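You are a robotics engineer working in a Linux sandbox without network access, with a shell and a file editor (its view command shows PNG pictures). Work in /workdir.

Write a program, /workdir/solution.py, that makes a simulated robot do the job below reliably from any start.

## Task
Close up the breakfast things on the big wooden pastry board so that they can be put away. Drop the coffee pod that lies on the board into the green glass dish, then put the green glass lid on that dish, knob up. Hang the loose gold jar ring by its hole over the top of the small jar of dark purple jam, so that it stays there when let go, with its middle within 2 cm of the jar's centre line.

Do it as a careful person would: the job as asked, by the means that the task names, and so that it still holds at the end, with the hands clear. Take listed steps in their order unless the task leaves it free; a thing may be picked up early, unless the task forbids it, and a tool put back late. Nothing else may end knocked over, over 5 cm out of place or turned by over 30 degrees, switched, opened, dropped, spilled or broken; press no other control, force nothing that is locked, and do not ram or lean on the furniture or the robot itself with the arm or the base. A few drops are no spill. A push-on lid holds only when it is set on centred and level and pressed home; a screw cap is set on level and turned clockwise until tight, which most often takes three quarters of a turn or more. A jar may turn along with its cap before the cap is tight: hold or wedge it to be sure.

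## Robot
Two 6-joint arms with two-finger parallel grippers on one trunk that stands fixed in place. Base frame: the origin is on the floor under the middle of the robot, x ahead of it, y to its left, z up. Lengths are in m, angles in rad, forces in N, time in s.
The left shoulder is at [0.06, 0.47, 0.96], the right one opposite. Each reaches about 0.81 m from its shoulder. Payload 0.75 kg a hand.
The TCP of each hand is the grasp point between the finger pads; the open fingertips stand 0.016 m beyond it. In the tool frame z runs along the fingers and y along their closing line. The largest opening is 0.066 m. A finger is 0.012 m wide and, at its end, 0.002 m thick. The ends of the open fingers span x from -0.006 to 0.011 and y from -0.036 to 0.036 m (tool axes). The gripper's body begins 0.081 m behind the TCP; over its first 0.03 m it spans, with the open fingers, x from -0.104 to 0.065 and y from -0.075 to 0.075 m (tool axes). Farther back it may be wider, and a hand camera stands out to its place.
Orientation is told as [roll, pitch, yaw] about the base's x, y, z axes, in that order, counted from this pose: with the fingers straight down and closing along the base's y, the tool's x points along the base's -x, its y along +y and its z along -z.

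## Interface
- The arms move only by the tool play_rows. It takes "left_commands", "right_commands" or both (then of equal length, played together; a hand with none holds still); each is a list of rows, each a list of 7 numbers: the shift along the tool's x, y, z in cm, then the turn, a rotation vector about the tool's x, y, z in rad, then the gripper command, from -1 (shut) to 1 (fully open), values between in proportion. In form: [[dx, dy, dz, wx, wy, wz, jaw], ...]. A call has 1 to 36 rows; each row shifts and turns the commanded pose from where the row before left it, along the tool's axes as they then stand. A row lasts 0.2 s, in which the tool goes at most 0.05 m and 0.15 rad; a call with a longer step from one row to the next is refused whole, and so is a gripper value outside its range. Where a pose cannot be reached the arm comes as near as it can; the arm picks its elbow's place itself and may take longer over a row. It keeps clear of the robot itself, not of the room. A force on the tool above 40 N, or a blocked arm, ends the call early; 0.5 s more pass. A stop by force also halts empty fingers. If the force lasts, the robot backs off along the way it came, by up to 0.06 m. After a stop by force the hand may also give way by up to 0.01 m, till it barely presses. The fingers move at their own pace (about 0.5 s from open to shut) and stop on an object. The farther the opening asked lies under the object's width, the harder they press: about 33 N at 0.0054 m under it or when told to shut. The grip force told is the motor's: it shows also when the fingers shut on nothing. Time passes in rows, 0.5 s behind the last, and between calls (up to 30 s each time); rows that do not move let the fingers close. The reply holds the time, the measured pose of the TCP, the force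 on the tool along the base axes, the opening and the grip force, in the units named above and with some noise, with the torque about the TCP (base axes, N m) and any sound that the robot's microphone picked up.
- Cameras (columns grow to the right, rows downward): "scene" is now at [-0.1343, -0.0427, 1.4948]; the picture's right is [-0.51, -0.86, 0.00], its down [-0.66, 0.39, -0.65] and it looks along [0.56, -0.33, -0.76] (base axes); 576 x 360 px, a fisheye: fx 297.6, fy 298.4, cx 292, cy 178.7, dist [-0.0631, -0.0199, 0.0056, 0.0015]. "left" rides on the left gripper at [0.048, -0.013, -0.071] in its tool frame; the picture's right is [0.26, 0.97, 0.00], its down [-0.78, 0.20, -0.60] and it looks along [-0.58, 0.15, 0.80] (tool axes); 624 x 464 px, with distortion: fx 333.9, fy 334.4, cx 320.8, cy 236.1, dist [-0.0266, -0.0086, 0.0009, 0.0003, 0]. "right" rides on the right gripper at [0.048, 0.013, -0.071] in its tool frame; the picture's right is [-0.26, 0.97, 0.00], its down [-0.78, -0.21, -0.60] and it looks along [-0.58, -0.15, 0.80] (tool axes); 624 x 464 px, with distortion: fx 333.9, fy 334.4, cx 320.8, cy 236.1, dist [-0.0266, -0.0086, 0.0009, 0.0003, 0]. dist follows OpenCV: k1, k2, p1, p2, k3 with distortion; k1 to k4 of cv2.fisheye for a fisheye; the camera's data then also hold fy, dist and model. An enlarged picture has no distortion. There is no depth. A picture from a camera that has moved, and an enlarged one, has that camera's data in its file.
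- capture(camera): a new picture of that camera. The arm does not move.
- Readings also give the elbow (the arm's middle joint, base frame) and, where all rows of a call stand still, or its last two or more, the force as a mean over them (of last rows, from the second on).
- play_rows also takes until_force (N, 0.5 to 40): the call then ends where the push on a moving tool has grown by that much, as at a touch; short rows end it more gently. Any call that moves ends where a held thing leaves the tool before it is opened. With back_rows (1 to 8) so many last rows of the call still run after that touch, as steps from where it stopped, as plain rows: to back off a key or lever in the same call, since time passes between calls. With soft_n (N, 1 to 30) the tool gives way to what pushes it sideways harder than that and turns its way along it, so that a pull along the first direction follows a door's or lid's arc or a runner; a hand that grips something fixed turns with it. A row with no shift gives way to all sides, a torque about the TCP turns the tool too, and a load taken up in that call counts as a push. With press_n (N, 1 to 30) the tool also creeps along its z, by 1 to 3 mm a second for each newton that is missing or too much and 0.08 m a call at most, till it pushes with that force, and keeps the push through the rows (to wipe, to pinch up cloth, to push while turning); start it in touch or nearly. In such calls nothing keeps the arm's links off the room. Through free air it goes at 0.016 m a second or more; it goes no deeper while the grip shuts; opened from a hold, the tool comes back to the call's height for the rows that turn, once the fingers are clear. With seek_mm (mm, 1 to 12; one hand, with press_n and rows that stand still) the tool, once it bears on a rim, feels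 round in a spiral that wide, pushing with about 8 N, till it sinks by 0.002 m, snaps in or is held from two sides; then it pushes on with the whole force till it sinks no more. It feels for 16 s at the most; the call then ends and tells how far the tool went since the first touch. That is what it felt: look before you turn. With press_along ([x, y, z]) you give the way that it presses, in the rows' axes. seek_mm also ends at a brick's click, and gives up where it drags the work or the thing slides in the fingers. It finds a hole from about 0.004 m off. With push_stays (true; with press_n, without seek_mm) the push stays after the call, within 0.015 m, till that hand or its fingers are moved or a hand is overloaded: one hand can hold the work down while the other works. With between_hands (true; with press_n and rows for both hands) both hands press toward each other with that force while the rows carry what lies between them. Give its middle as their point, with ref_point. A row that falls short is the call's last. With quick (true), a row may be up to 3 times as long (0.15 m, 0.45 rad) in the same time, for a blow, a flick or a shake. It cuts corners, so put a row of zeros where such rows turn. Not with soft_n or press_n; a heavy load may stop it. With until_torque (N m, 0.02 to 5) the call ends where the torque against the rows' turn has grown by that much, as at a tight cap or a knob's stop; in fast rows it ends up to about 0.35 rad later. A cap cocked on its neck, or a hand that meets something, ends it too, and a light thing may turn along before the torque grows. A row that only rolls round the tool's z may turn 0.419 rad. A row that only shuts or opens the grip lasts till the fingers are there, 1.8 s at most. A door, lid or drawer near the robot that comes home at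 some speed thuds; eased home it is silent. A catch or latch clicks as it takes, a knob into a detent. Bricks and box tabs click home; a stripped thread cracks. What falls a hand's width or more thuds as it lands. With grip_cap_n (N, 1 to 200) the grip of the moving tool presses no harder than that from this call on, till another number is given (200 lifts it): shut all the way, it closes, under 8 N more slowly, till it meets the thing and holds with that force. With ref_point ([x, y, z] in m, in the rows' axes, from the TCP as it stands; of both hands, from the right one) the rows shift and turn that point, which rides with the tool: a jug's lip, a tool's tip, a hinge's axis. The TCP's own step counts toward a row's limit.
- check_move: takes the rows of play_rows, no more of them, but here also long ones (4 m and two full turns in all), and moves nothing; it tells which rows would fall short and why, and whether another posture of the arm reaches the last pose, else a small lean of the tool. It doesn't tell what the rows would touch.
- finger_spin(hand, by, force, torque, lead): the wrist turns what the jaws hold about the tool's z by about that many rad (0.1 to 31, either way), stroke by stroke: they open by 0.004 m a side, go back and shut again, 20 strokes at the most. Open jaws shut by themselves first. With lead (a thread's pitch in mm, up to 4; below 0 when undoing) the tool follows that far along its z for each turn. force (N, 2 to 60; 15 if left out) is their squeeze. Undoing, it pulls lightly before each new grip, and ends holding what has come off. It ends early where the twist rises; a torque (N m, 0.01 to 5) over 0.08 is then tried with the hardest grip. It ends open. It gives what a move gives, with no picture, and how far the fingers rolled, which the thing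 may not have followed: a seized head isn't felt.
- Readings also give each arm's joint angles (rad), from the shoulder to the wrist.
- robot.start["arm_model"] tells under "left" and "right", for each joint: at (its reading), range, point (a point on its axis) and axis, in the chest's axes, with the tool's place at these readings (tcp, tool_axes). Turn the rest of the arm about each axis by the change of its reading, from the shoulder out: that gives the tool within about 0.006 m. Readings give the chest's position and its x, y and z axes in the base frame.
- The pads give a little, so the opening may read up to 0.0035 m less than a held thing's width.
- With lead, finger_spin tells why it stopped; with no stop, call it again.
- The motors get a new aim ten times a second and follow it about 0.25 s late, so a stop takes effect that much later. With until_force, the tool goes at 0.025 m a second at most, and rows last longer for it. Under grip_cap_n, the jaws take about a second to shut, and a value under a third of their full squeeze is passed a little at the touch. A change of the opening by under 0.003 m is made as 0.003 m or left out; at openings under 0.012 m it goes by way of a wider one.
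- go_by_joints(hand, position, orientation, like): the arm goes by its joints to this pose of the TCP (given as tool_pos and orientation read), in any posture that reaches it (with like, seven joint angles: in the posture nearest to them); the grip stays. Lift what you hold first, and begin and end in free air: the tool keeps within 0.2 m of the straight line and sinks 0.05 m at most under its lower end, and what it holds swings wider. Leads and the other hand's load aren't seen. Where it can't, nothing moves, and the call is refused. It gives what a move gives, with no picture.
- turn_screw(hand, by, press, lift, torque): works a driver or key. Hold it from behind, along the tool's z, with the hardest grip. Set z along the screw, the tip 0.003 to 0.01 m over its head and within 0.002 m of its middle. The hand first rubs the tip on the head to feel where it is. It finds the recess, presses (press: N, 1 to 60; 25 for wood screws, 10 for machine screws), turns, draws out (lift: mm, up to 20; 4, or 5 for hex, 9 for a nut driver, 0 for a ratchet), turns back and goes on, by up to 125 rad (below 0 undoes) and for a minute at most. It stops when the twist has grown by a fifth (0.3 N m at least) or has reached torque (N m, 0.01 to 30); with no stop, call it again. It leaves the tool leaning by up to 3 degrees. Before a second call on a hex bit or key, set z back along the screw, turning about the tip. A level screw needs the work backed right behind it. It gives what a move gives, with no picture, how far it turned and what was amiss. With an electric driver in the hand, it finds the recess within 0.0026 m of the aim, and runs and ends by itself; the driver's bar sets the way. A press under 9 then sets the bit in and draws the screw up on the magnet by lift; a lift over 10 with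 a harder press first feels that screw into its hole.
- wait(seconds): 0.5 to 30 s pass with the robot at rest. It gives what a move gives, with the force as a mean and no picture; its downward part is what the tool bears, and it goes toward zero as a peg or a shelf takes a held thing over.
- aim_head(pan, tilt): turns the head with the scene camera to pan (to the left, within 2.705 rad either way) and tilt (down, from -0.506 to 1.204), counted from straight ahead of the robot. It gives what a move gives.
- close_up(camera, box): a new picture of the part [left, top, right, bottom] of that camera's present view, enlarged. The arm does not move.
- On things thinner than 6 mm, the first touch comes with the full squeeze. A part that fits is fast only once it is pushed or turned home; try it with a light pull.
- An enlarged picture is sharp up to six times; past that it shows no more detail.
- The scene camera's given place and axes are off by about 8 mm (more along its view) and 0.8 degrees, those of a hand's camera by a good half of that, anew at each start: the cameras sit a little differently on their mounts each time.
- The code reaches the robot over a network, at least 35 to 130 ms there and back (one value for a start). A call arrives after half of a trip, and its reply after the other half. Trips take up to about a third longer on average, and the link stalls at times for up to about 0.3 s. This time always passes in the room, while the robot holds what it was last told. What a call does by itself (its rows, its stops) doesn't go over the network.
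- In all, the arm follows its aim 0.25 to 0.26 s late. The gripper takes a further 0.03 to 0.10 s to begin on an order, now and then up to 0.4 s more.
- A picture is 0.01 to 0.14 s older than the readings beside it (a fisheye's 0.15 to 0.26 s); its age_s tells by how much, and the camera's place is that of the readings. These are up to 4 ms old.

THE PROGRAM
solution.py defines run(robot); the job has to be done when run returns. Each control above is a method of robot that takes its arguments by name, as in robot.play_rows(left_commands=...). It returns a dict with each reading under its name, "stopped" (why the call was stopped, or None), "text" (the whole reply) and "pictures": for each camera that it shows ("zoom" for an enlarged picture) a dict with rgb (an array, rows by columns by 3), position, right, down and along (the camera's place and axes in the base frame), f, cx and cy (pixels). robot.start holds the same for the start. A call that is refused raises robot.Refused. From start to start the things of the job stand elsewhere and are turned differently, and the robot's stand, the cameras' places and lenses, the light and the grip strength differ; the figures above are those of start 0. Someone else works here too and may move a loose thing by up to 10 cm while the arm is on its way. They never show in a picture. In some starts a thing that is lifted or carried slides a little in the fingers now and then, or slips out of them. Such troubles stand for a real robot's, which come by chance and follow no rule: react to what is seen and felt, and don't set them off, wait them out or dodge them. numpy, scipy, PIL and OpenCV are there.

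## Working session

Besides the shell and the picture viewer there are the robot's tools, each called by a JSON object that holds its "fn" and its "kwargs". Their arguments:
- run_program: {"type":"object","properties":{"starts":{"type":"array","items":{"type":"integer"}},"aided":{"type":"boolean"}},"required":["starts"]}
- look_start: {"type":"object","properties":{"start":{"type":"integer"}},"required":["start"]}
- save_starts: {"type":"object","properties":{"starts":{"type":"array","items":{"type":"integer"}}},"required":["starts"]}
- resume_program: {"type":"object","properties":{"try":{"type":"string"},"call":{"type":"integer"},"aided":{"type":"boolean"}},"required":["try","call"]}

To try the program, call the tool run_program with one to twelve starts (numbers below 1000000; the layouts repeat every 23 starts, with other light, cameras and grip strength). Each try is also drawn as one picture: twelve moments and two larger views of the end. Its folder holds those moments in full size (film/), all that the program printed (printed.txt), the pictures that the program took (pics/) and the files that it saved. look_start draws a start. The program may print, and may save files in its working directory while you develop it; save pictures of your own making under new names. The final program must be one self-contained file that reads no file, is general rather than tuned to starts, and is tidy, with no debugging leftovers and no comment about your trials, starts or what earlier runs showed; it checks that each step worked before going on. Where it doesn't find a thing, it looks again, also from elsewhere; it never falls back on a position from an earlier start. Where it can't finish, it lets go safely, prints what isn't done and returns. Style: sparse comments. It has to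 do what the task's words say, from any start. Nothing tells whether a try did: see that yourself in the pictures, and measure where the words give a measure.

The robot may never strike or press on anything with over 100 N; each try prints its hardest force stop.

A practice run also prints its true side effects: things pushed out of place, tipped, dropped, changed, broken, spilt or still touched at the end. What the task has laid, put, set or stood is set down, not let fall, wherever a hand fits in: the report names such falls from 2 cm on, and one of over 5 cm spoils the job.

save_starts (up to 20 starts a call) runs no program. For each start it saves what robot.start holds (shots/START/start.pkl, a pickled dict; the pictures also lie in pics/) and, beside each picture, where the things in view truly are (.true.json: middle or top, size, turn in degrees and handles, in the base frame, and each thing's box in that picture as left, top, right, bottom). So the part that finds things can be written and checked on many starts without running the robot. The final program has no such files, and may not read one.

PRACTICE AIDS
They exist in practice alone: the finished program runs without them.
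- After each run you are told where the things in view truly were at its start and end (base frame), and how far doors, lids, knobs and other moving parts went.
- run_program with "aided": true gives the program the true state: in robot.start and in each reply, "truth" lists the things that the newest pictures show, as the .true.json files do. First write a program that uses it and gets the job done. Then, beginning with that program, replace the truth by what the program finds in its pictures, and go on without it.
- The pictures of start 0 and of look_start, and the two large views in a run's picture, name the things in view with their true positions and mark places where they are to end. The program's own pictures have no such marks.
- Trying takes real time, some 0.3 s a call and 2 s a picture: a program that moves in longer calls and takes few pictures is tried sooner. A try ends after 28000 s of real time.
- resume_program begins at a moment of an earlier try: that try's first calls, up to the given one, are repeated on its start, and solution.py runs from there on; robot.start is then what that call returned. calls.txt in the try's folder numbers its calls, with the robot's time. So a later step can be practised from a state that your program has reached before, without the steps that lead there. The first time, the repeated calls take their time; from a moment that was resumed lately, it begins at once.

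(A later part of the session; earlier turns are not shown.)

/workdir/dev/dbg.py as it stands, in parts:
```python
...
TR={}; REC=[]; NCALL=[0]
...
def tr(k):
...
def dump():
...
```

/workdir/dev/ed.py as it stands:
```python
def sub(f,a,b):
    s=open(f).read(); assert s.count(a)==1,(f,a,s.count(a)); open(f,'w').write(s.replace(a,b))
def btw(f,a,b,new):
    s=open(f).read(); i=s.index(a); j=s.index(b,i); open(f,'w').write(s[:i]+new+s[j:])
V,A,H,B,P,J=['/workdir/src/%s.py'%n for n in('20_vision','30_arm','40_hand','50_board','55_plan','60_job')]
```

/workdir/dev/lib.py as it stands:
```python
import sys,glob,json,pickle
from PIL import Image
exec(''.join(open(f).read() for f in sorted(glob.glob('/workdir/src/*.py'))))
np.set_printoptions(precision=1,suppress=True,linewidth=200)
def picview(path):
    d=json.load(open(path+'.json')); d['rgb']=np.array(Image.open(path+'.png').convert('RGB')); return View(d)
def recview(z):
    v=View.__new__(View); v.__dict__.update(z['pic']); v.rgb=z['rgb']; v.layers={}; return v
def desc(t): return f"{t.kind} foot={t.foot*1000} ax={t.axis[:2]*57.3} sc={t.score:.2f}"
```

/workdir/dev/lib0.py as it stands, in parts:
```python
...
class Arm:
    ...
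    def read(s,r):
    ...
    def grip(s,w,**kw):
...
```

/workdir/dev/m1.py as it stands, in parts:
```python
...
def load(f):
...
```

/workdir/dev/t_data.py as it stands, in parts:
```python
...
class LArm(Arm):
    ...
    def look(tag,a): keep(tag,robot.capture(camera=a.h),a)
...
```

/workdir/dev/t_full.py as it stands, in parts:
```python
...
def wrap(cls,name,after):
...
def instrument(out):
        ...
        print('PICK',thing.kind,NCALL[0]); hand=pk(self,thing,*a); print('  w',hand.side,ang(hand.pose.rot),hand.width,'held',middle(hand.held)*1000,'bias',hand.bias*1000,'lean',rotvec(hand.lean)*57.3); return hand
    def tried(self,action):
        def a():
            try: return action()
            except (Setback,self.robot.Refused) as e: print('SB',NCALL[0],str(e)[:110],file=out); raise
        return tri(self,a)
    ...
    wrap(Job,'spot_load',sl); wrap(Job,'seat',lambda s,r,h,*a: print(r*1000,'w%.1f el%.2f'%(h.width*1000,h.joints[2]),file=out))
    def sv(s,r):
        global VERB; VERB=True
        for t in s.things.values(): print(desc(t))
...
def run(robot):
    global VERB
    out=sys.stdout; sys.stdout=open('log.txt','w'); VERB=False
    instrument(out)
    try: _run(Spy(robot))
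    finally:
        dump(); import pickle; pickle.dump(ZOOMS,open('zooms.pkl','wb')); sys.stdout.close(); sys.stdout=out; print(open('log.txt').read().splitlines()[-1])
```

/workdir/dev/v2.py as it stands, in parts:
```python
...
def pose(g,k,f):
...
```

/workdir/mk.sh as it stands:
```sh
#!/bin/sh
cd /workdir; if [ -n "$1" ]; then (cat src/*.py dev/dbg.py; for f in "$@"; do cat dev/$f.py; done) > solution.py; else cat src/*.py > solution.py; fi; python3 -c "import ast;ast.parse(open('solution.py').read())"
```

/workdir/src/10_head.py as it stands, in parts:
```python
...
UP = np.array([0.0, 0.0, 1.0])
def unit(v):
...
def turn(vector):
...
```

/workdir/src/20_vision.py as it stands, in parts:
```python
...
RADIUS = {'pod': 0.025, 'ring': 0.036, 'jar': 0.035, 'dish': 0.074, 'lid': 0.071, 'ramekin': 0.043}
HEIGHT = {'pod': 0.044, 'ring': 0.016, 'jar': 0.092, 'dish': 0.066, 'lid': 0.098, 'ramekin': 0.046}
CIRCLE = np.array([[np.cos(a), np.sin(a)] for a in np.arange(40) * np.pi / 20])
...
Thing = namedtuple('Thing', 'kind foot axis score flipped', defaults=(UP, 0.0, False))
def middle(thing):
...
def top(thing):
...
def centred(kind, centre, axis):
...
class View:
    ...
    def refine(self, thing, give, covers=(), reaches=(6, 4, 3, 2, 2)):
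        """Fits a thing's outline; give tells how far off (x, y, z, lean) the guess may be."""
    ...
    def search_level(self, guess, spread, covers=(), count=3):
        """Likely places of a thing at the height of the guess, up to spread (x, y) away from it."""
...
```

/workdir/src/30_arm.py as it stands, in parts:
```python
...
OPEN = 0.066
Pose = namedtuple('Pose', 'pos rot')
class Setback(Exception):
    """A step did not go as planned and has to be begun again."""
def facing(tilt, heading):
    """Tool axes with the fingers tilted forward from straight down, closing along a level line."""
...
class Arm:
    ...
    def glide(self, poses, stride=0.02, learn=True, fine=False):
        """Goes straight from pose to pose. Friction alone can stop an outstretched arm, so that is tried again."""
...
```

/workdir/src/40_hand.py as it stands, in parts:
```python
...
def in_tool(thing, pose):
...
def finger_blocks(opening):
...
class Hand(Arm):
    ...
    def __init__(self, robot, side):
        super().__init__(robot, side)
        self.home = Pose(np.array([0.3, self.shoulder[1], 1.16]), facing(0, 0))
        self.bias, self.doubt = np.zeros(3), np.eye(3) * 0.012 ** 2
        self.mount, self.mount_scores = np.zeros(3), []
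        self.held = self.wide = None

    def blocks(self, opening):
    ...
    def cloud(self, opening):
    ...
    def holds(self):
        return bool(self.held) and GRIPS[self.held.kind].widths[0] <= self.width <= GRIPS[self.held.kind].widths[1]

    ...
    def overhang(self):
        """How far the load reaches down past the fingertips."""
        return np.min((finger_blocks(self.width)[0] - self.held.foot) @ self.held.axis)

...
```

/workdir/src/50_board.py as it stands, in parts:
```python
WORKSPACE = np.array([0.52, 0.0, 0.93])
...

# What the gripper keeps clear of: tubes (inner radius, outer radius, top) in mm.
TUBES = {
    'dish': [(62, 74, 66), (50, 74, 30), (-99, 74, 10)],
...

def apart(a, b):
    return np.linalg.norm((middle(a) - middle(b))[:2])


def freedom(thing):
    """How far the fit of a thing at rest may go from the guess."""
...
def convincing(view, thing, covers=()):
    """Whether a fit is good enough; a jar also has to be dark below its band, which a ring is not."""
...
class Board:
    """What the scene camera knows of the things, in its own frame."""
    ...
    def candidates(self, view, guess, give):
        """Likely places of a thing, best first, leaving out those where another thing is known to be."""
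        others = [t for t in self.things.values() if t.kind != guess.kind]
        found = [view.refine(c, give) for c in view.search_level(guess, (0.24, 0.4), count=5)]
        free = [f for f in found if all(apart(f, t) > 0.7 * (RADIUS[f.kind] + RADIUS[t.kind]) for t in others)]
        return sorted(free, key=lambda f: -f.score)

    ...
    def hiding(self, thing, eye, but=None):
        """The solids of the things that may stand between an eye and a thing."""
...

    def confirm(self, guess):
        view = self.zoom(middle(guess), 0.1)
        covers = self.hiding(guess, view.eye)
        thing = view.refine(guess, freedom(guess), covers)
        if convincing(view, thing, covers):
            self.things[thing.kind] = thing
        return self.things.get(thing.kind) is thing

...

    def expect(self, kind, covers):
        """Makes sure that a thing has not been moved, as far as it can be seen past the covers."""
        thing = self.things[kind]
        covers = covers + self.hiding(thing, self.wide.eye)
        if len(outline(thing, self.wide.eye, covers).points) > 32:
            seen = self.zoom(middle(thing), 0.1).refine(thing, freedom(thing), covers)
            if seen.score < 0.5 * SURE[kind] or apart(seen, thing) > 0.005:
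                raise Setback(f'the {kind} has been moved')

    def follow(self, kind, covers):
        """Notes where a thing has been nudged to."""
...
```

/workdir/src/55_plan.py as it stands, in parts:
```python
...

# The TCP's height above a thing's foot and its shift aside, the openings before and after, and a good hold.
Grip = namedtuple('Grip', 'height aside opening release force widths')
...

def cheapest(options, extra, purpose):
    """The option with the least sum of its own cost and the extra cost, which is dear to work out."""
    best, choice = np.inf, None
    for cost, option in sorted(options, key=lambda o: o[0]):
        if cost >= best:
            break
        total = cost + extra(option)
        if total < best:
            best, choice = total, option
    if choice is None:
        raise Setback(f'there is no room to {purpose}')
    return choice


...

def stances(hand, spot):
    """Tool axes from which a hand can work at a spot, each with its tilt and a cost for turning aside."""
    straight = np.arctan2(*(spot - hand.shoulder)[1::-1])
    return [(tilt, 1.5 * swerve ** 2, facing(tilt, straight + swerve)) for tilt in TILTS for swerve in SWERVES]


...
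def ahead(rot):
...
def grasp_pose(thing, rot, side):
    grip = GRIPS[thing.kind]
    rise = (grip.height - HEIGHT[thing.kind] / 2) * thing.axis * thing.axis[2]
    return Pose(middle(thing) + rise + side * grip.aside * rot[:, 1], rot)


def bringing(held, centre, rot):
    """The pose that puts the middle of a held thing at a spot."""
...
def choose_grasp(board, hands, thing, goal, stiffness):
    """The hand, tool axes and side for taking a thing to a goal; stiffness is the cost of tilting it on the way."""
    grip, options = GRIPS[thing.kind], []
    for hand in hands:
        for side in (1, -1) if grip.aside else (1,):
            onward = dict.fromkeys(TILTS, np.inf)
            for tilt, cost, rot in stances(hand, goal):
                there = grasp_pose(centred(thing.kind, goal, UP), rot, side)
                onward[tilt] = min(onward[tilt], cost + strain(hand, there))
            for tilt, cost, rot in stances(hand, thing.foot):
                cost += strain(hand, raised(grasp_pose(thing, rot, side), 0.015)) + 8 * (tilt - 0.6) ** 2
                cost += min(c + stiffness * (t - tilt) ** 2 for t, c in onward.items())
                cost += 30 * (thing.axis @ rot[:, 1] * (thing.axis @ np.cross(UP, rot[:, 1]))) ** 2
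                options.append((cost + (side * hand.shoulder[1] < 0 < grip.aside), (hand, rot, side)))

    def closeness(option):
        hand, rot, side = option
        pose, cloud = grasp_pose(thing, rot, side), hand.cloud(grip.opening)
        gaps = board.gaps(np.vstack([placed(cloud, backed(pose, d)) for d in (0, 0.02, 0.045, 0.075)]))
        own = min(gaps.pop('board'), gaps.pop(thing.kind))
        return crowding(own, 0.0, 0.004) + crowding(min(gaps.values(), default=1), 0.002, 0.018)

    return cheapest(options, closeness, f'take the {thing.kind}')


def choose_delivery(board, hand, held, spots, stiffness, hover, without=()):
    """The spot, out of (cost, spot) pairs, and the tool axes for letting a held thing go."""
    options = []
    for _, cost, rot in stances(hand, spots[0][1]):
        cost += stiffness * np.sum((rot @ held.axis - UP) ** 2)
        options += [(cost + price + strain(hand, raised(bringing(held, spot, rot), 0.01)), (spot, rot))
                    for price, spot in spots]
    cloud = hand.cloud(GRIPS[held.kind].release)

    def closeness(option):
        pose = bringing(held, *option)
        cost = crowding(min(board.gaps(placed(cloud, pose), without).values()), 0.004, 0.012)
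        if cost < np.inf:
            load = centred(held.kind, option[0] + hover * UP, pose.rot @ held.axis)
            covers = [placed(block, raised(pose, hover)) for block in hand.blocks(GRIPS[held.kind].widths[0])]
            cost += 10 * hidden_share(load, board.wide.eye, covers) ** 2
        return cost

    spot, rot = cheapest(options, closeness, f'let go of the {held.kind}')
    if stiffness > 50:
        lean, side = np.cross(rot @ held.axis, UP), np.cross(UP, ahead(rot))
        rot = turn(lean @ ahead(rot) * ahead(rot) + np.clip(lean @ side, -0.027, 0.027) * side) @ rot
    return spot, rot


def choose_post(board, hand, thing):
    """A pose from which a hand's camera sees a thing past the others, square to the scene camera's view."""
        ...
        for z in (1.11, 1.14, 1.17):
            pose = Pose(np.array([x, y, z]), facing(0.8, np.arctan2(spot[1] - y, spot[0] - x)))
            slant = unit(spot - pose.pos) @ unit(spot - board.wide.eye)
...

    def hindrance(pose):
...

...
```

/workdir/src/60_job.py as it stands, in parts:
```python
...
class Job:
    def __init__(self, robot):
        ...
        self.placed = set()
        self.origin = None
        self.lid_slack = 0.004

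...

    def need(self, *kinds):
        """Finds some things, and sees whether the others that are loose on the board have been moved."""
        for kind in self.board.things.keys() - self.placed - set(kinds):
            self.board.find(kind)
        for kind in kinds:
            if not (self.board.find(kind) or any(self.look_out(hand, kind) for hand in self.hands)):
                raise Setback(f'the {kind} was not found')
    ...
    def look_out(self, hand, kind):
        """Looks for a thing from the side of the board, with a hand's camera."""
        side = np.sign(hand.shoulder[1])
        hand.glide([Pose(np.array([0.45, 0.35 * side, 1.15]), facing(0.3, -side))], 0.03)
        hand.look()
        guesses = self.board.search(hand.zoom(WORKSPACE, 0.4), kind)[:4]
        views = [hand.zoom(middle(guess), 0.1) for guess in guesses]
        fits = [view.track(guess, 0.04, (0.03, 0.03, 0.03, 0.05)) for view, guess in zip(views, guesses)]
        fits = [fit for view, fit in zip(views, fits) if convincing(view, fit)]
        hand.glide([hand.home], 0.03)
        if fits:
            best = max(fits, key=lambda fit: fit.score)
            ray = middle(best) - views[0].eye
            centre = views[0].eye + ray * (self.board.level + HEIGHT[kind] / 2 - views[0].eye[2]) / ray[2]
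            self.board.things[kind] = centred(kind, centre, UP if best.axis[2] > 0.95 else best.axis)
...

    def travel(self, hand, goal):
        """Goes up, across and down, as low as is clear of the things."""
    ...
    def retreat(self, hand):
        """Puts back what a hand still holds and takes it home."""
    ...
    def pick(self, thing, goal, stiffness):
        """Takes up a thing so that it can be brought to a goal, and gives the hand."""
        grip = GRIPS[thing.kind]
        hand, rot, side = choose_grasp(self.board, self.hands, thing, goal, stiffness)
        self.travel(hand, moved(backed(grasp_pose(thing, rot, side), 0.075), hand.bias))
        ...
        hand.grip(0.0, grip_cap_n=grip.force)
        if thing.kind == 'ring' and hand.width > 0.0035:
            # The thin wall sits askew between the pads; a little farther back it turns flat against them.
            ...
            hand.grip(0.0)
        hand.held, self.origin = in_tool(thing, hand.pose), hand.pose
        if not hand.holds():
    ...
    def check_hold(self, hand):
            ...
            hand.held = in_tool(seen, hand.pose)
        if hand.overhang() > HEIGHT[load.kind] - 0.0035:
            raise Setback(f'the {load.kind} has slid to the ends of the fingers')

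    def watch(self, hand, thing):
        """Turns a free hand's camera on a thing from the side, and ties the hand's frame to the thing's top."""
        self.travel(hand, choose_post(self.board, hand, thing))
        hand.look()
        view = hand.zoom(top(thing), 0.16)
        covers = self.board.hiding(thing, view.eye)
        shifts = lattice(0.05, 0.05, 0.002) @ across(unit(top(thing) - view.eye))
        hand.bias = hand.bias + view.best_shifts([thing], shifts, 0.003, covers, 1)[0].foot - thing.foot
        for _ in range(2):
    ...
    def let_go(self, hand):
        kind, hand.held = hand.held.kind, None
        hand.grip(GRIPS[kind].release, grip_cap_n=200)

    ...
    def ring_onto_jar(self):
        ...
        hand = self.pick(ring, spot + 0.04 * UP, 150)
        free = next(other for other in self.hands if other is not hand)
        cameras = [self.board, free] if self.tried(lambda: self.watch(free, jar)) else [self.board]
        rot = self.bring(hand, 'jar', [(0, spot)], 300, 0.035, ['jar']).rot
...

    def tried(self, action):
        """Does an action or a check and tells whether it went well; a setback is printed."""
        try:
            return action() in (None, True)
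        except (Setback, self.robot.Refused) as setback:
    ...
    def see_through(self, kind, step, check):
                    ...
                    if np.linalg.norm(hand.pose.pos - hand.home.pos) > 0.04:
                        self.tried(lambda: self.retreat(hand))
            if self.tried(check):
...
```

```bash
cd /workdir; python3 - <<'E'
exec(open('/workdir/dev/ed.py').read())
# grasp height by a point of the fingers
btw(P,"# The TCP's height above","def cheapest",'''# A point of the fingers, its height above a thing's foot and shift aside, the openings, and what a good hold is.
Grip = namedtuple('Grip', 'point height aside opening release force widths')
GRIPS = {
    'pod': Grip((0, 0, 0), 0.034, 0.0, OPEN, 0.058, 12, (0.034, 0.056)),
    'lid': Grip((0, 0, 0), 0.074, 0.0, OPEN, 0.05, 200, (0.014, 0.030)),
    'ring': Grip((0.008, 0, 0.016), 0.007, 0.032, 0.028, 0.028, 200, (0.0008, 0.010)),
}


''')
sub(P,"rise = (grip.height - HEIGHT[thing.kind] / 2)","rise = (grip.height - rot[2] @ grip.point - HEIGHT[thing.kind] / 2)")
sub(J,"HEIGHT[load.kind] - 0.0035","HEIGHT[load.kind] - 0.0045")
sub(B,"""        found = [view.refine(c, give) for c in view.search_level(guess, (0.24, 0.4), count=5)]
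        free = [f for f in found if all(apart(f, t) > 0.7 *""","""        found = [view.refine(c, give, self.hiding(c, view.eye)) for c in view.search_level(guess, (0.24, 0.4), count=5)]
        free = [f for f in found if all(apart(f, t) > 0.55 *""")
btw(B,"    def confirm(self, guess):","    def expect(",'''    def examine(self, guess, camera):
        """The convincing fits of a thing at rest near a guess."""
        view = camera.zoom(middle(guess), 0.1)
        covers = self.hiding(guess, view.eye)
        fits = [view.refine(guess._replace(flipped=way), freedom(guess), covers) for way in {False, guess.kind == 'ring'}]
        return [fit for fit in fits if convincing(view, fit, covers)]

    def search(self, view, kind):
        """Likely places of a thing anywhere on the board, in any way that it can lie."""
        guesses = []
        for axis in AXES.get(kind, [UP]):
            height = 0.9 * RADIUS[kind] * np.linalg.norm(axis[:2]) + HEIGHT[kind] / 2 * abs(axis[2])
            guesses.append(centred(kind, np.append(WORKSPACE[:2], self.level + height), axis))
        return sorted((f for g in guesses for f in self.candidates(view, g, freedom(g))), key=merit, reverse=True)

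    def find(self, kind, camera):
        """Looks for a thing where it was, then all over the board."""
        fits = self.examine(self.things[kind], camera) if kind in self.things else []
        if not fits:
            guesses = self.search(camera.zoom(WORKSPACE, 0.4), kind)[:4]
            fits = [fit for guess in guesses for fit in self.examine(guess, camera)]
        if fits:
            self.things[kind] = max(fits, key=merit)
        return bool(fits)

''')
sub(B,"""def apart(a, b):""","""def merit(fit):
    \"\"\"A fit's score, marked down where it has the thing lie in an unusual way.\"\"\"
    return fit.score - 0.05 * fit.flipped - 0.1 * (fit.axis[2] < 0.9)


def apart(a, b):""")
sub(B,"""
# What the gripper keeps""","""
# The ways in which a thing can come to lie after a fall.
AXES = {'pod': [UP, -UP] + [unit(np.append(a, 0.16)) for a in CIRCLE[::4]],
        'ring': [UP] + [unit(np.append(a, 0.25)) for a in CIRCLE[::2]]}

# What the gripper keeps""")
E
cat > /tmp/edge.py <<'E'
exec(open('/workdir/dev/lib.py').read())
import time
for f in sorted(glob.glob('runs/066*/drops.pkl')):
    for r in pickle.load(open(f,'rb')):
        b=Board(None); b.things={k:Thing(*t) for k,t in r['things'].items() if k!='ring'}; b.level=r['level']
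        v=recview(r['over']); near=recview(r['near']); t0=time.time()
        class C:
            def zoom(s,spot,rad): return near if rad<0.2 and np.linalg.norm(spot-r['c'])<0.06 else v
        gs=b.search(v,'ring')[:4]; fits=[x for g in gs for x in b.examine(g,C())]
        D=lambda x:'%.2f %s %d%s'%(x.score,((middle(x)-r['c'])*1000).round().astype(int),np.degrees(np.arccos(x.axis[2])),'f'*x.flipped)
        print(f[-11],r['truth']['jar ring']['tilt'],D(gs[0]),'=>',D(max(fits,key=merit)) if fits else None,'%.0fs'%(time.time()-t0))
E
python3 /tmp/edge.py
```

```text
1 61 0.46 [-4  6  0] 67 => 0.75 [-2  4  0] 62 9s
2 90 0.44 [-1  3  2] 73 => 0.63 [0 3 2] 71 9s
3 0 0.39 [-5 -1  0] 0 => 0.66 [-3 -1  0] 0 9s
4 0 0.46 [-3  2  0] 0 => 0.76 [-49  13  25] 86 9s
4 0 0.43 [1 2 0] 0 => 0.76 [-1  2  0] 0 8s
4 0 0.13 [ 51 112   0] 0 => None 8s
5 90 0.32 [5 9 2] 73 => None 9s
6 69 0.48 [-3  4  1] 74 => 0.77 [-1  2  1] 70 9s
7 0 0.47 [0 0 0] 0 => 0.79 [-1  0  0] 0 8s
7 90 0.46 [-17   0   1] 75 => 0.82 [-4  1  1] 89 9s
8 90 0.47 [-1  3 -1] 85 => 0.79 [-2  2  0] 87 9s
9 0 0.49 [ 2 -1  0] 0 => 0.84 [ 2 -1  0] 0 8s
9 0 0.46 [ 0 -1  0] 0 => 0.76 [0 0 0] 0 9s
9 180 0.43 [-1  1  0] 0 => 0.76 [-2  0  0] 0f 8s
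```

```bash
cd /workdir; python3 - <<'E'
exec(open('/workdir/dev/ed.py').read())
sub(B,"0.1 * (fit.axis[2] < 0.9)","0.15 * (fit.axis[2] < 0.9)")
sub(B,"""        fits = [view.refine(guess._replace(flipped=way), freedom(guess), covers) for way in {False, guess.kind == 'ring'}]
""","""        ways = (False, True) if guess.kind == 'ring' else (False,)
        fits = [view.refine(guess._replace(flipped=way), freedom(guess), covers) for way in ways]
""")
sub(P,"""(0.0008, 0.010)),
}
""","""(0.0008, 0.010)),
}
BY_THE_FACES = Grip((0, 0, 0), 0.04, 0.0, 0.036, 0.036, 20, (0.009, 0.026))


def grip_for(thing):
    return BY_THE_FACES if thing.kind == 'ring' and thing.axis[2] < 0.8 else GRIPS[thing.kind]
""")
sub(P,"""    grip = GRIPS[thing.kind]
    rise""","""    grip = grip_for(thing)
    if grip is BY_THE_FACES:
        inward = unit(np.cross(thing.axis, np.cross(rot[:, 2], thing.axis)))
        return Pose(middle(thing) - grip.height * inward, rot)
    rise""")
sub(P,"grip, options = GRIPS[thing.kind], []","grip, options = grip_for(thing), []")
sub(P,"""                cost += 30 * (thing.axis @ rot[:, 1] * (thing.axis @ np.cross(UP, rot[:, 1]))) ** 2
""","""                crosswise, lengthwise = thing.axis @ rot[:, 1], thing.axis @ np.cross(UP, rot[:, 1])
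                cost += 30 * lengthwise ** 2 * (1 if grip is BY_THE_FACES else crosswise ** 2)
""")
sub(P,"hand.cloud(GRIPS[held.kind].release)","hand.cloud(hand.hold.release)")
sub(P,"hand.blocks(GRIPS[held.kind].widths[0])","hand.blocks(hand.hold.widths[0])")
sub(P,"""def stances(hand, spot):
    \"\"\"Tool axes from which a hand can work at a spot, each with its tilt and a cost for turning aside.\"\"\"
    straight = np.arctan2(*(spot - hand.shoulder)[1::-1])
""","""def bearing(start, spot):
    return np.arctan2(spot[1] - start[1], spot[0] - start[0])


def stances(hand, spot):
    \"\"\"Tool axes from which a hand can work at a spot, each with its tilt and a cost for turning aside.\"\"\"
    straight = bearing(hand.shoulder, spot)
""")
sub(P,"facing(0.8, np.arctan2(spot[1] - y, spot[0] - x))","facing(0.8, bearing((x, y), spot))")
sub(P,"""def choose_post(""",'''def choose_tipping(board, hand, places):
    """A pose that leans a ring, held on edge, so that it falls flat in a clear spot between some places."""
    def room(spot):
        gap = min(np.linalg.norm(spot - thing.foot) - RADIUS[thing.kind] for thing in board.things.values())
        return gap - 0.2 * np.linalg.norm(spot - hand.shoulder)

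    spot = max(((a + b) / 2 for a in places for b in places), key=room)
    rot = facing(0.7, bearing(hand.shoulder, spot))
    rot = turn(-0.55 * np.sign(hand.shoulder[1]) * ahead(rot)) @ rot
    return bringing(hand.held, spot + hand.bias + RADIUS['ring'] * UP, rot)


def choose_post(''')
sub(H,"self.held = self.wide = None","self.held = self.hold = self.wide = None")
sub(H,"GRIPS[self.held.kind].widths[0] <= self.width <= GRIPS[self.held.kind].widths[1]","self.hold.widths[0] <= self.width <= self.hold.widths[1]")
sub(H,"(finger_blocks(self.width)[0] - self.held.foot)","(np.vstack(finger_blocks(self.width)[:2]) - self.held.foot)")
sub(J,"        grip = GRIPS[thing.kind]\n","        grip = grip_for(thing)\n")
sub(J,"if thing.kind == 'ring' and hand.width > 0.0035:","if grip.aside and hand.width > 0.0035:")
sub(J,"hand.held, self.origin = in_tool(thing, hand.pose), hand.pose","hand.held, hand.hold, self.origin = in_tool(thing, hand.pose), grip, hand.pose")
sub(J,"""        kind, hand.held = hand.held.kind, None
        hand.grip(GRIPS[kind].release, grip_cap_n=200)""","""        hand.held = None
        hand.grip(hand.hold.release, grip_cap_n=200)""")
sub(J,"""        free = next(other""","""        if hand.hold is BY_THE_FACES:
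            self.origin = choose_tipping(self.board, hand, self.first_places)
            raise Setback('the ring stood on edge and has to be laid flat')
        free = next(other""")
sub(J,"""        self.origin = None
""","""        self.first_places = [WORKSPACE]
        self.origin = None
""")
sub(J,"""                break

    def need""","""                break
        self.first_places += [thing.foot for thing in self.board.things.values()]

    def need""")
sub(J,"            self.board.find(kind)\n","            self.board.find(kind, self.board)\n")
sub(J,"if not (self.board.find(kind) or","if not (self.board.find(kind, self.board) or")
btw(J,"        side = np.sign(hand.shoulder[1])\n        hand.glide([Pose(np.array([0.45","    def travel",'''        side = np.sign(hand.shoulder[1])
        hand.glide([Pose(np.array([0.5, 0.3 * side, 1.17]), facing(0.65, -1.2 * side))], 0.03)
        for mark in ('jar', 'lid', 'dish'):
            if mark != kind and mark in self.board.things and self.tried(self.align, hand, self.board.things[mark]):
                break
        found = self.board.find(kind, hand)
        hand.glide([hand.home], 0.03)
        if found:
            self.board.follow(kind, [])
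        return found

''')
sub(J,'''    def watch(self, hand, thing):
        """Turns a free hand's camera on a thing from the side, and ties the hand's frame to the thing's top."""
        self.travel(hand, choose_post(self.board, hand, thing))
        hand.look()
''','''    def watch(self, hand, thing):
        self.travel(hand, choose_post(self.board, hand, thing))
        hand.look()
        self.align(hand, thing)

    def align(self, hand, thing):
        """Ties the hand's frame to the top of a thing that it has looked at from afar."""
''')
sub(J,"""-1.2 * side))], 0.03)
""","""-1.2 * side))], 0.03)
        hand.look()
""")
sub(J,"self.tried(lambda: self.watch(free, jar))","self.tried(self.watch, free, jar)")
sub(J,"self.tried(lambda: self.retreat(hand))","self.tried(self.retreat, hand)")
sub(J,"def tried(self, action):","def tried(self, action, *arguments):")
sub(J,"return action() in","return action(*arguments) in")
D='/workdir/dev/dbg.py'
sub(D,"def tried(self,action):","def tried(self,action,*args):"); sub(D,"try: return action()","try: return action(*args)")
sub(D,"    def sv(s,r):","""    def ch(s,r,h):
        if h.held.kind=='ring': print('o%.1f'%(1000*h.overhang()),end=' ',file=out)
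    wrap(Job,'check_hold',ch)
    def fd(s,r,k,cam):
        if k=='ring' and (not r or cam is not s or s.things[k].flipped or s.things[k].axis[2]<0.99):
            t=s.things.get(k); print('FIND',getattr(cam,'side','scene'),r and f"{((middle(t)-middle(s.things['jar']))*1000).round()} {np.arccos(t.axis[2])*57.3:.0f} {t.flipped} {t.score:.2f}",tr(k) is not None and f"{((tr(k)-tr('jar'))*1000).round()} {TR['jar ring']['tilt']}",file=out)
    wrap(Board,'find',fd)
    def sv(s,r):""")
sub(D,"import pickle; pickle.dump(ZOOMS,open('zooms.pkl','wb')); ","")
E
cat > dev/t_drop.py <<'E'
_bring=Job.bring; DONE=[]
def _fbring(self,hand,target,*a):
    p=_bring(self,hand,target,*a)
    if target=='jar' and not DONE:
        DONE.append(1); rng=np.random.default_rng()
        off=np.append(rng.normal(0,0.008,2)+[-0.012,-0.02],0)
        hand.glide([Pose(hand.pose.pos+off,turn(0.25*ahead(p.rot))@hand.pose.rot)]); self.let_go(hand); self.robot.wait(seconds=2)
        raise Setback('DROP')
    return p
Job.bring=_fbring
E
./mk.sh t_drop; awk 'length>120' src/*.py
```

```text
Traceback (most recent call last):
  File "<stdin>", line 113, in <module>
  File "<string>", line 2, in sub
AssertionError: ('/workdir/dev/dbg.py', 'def tried(self,action):', 0)
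```

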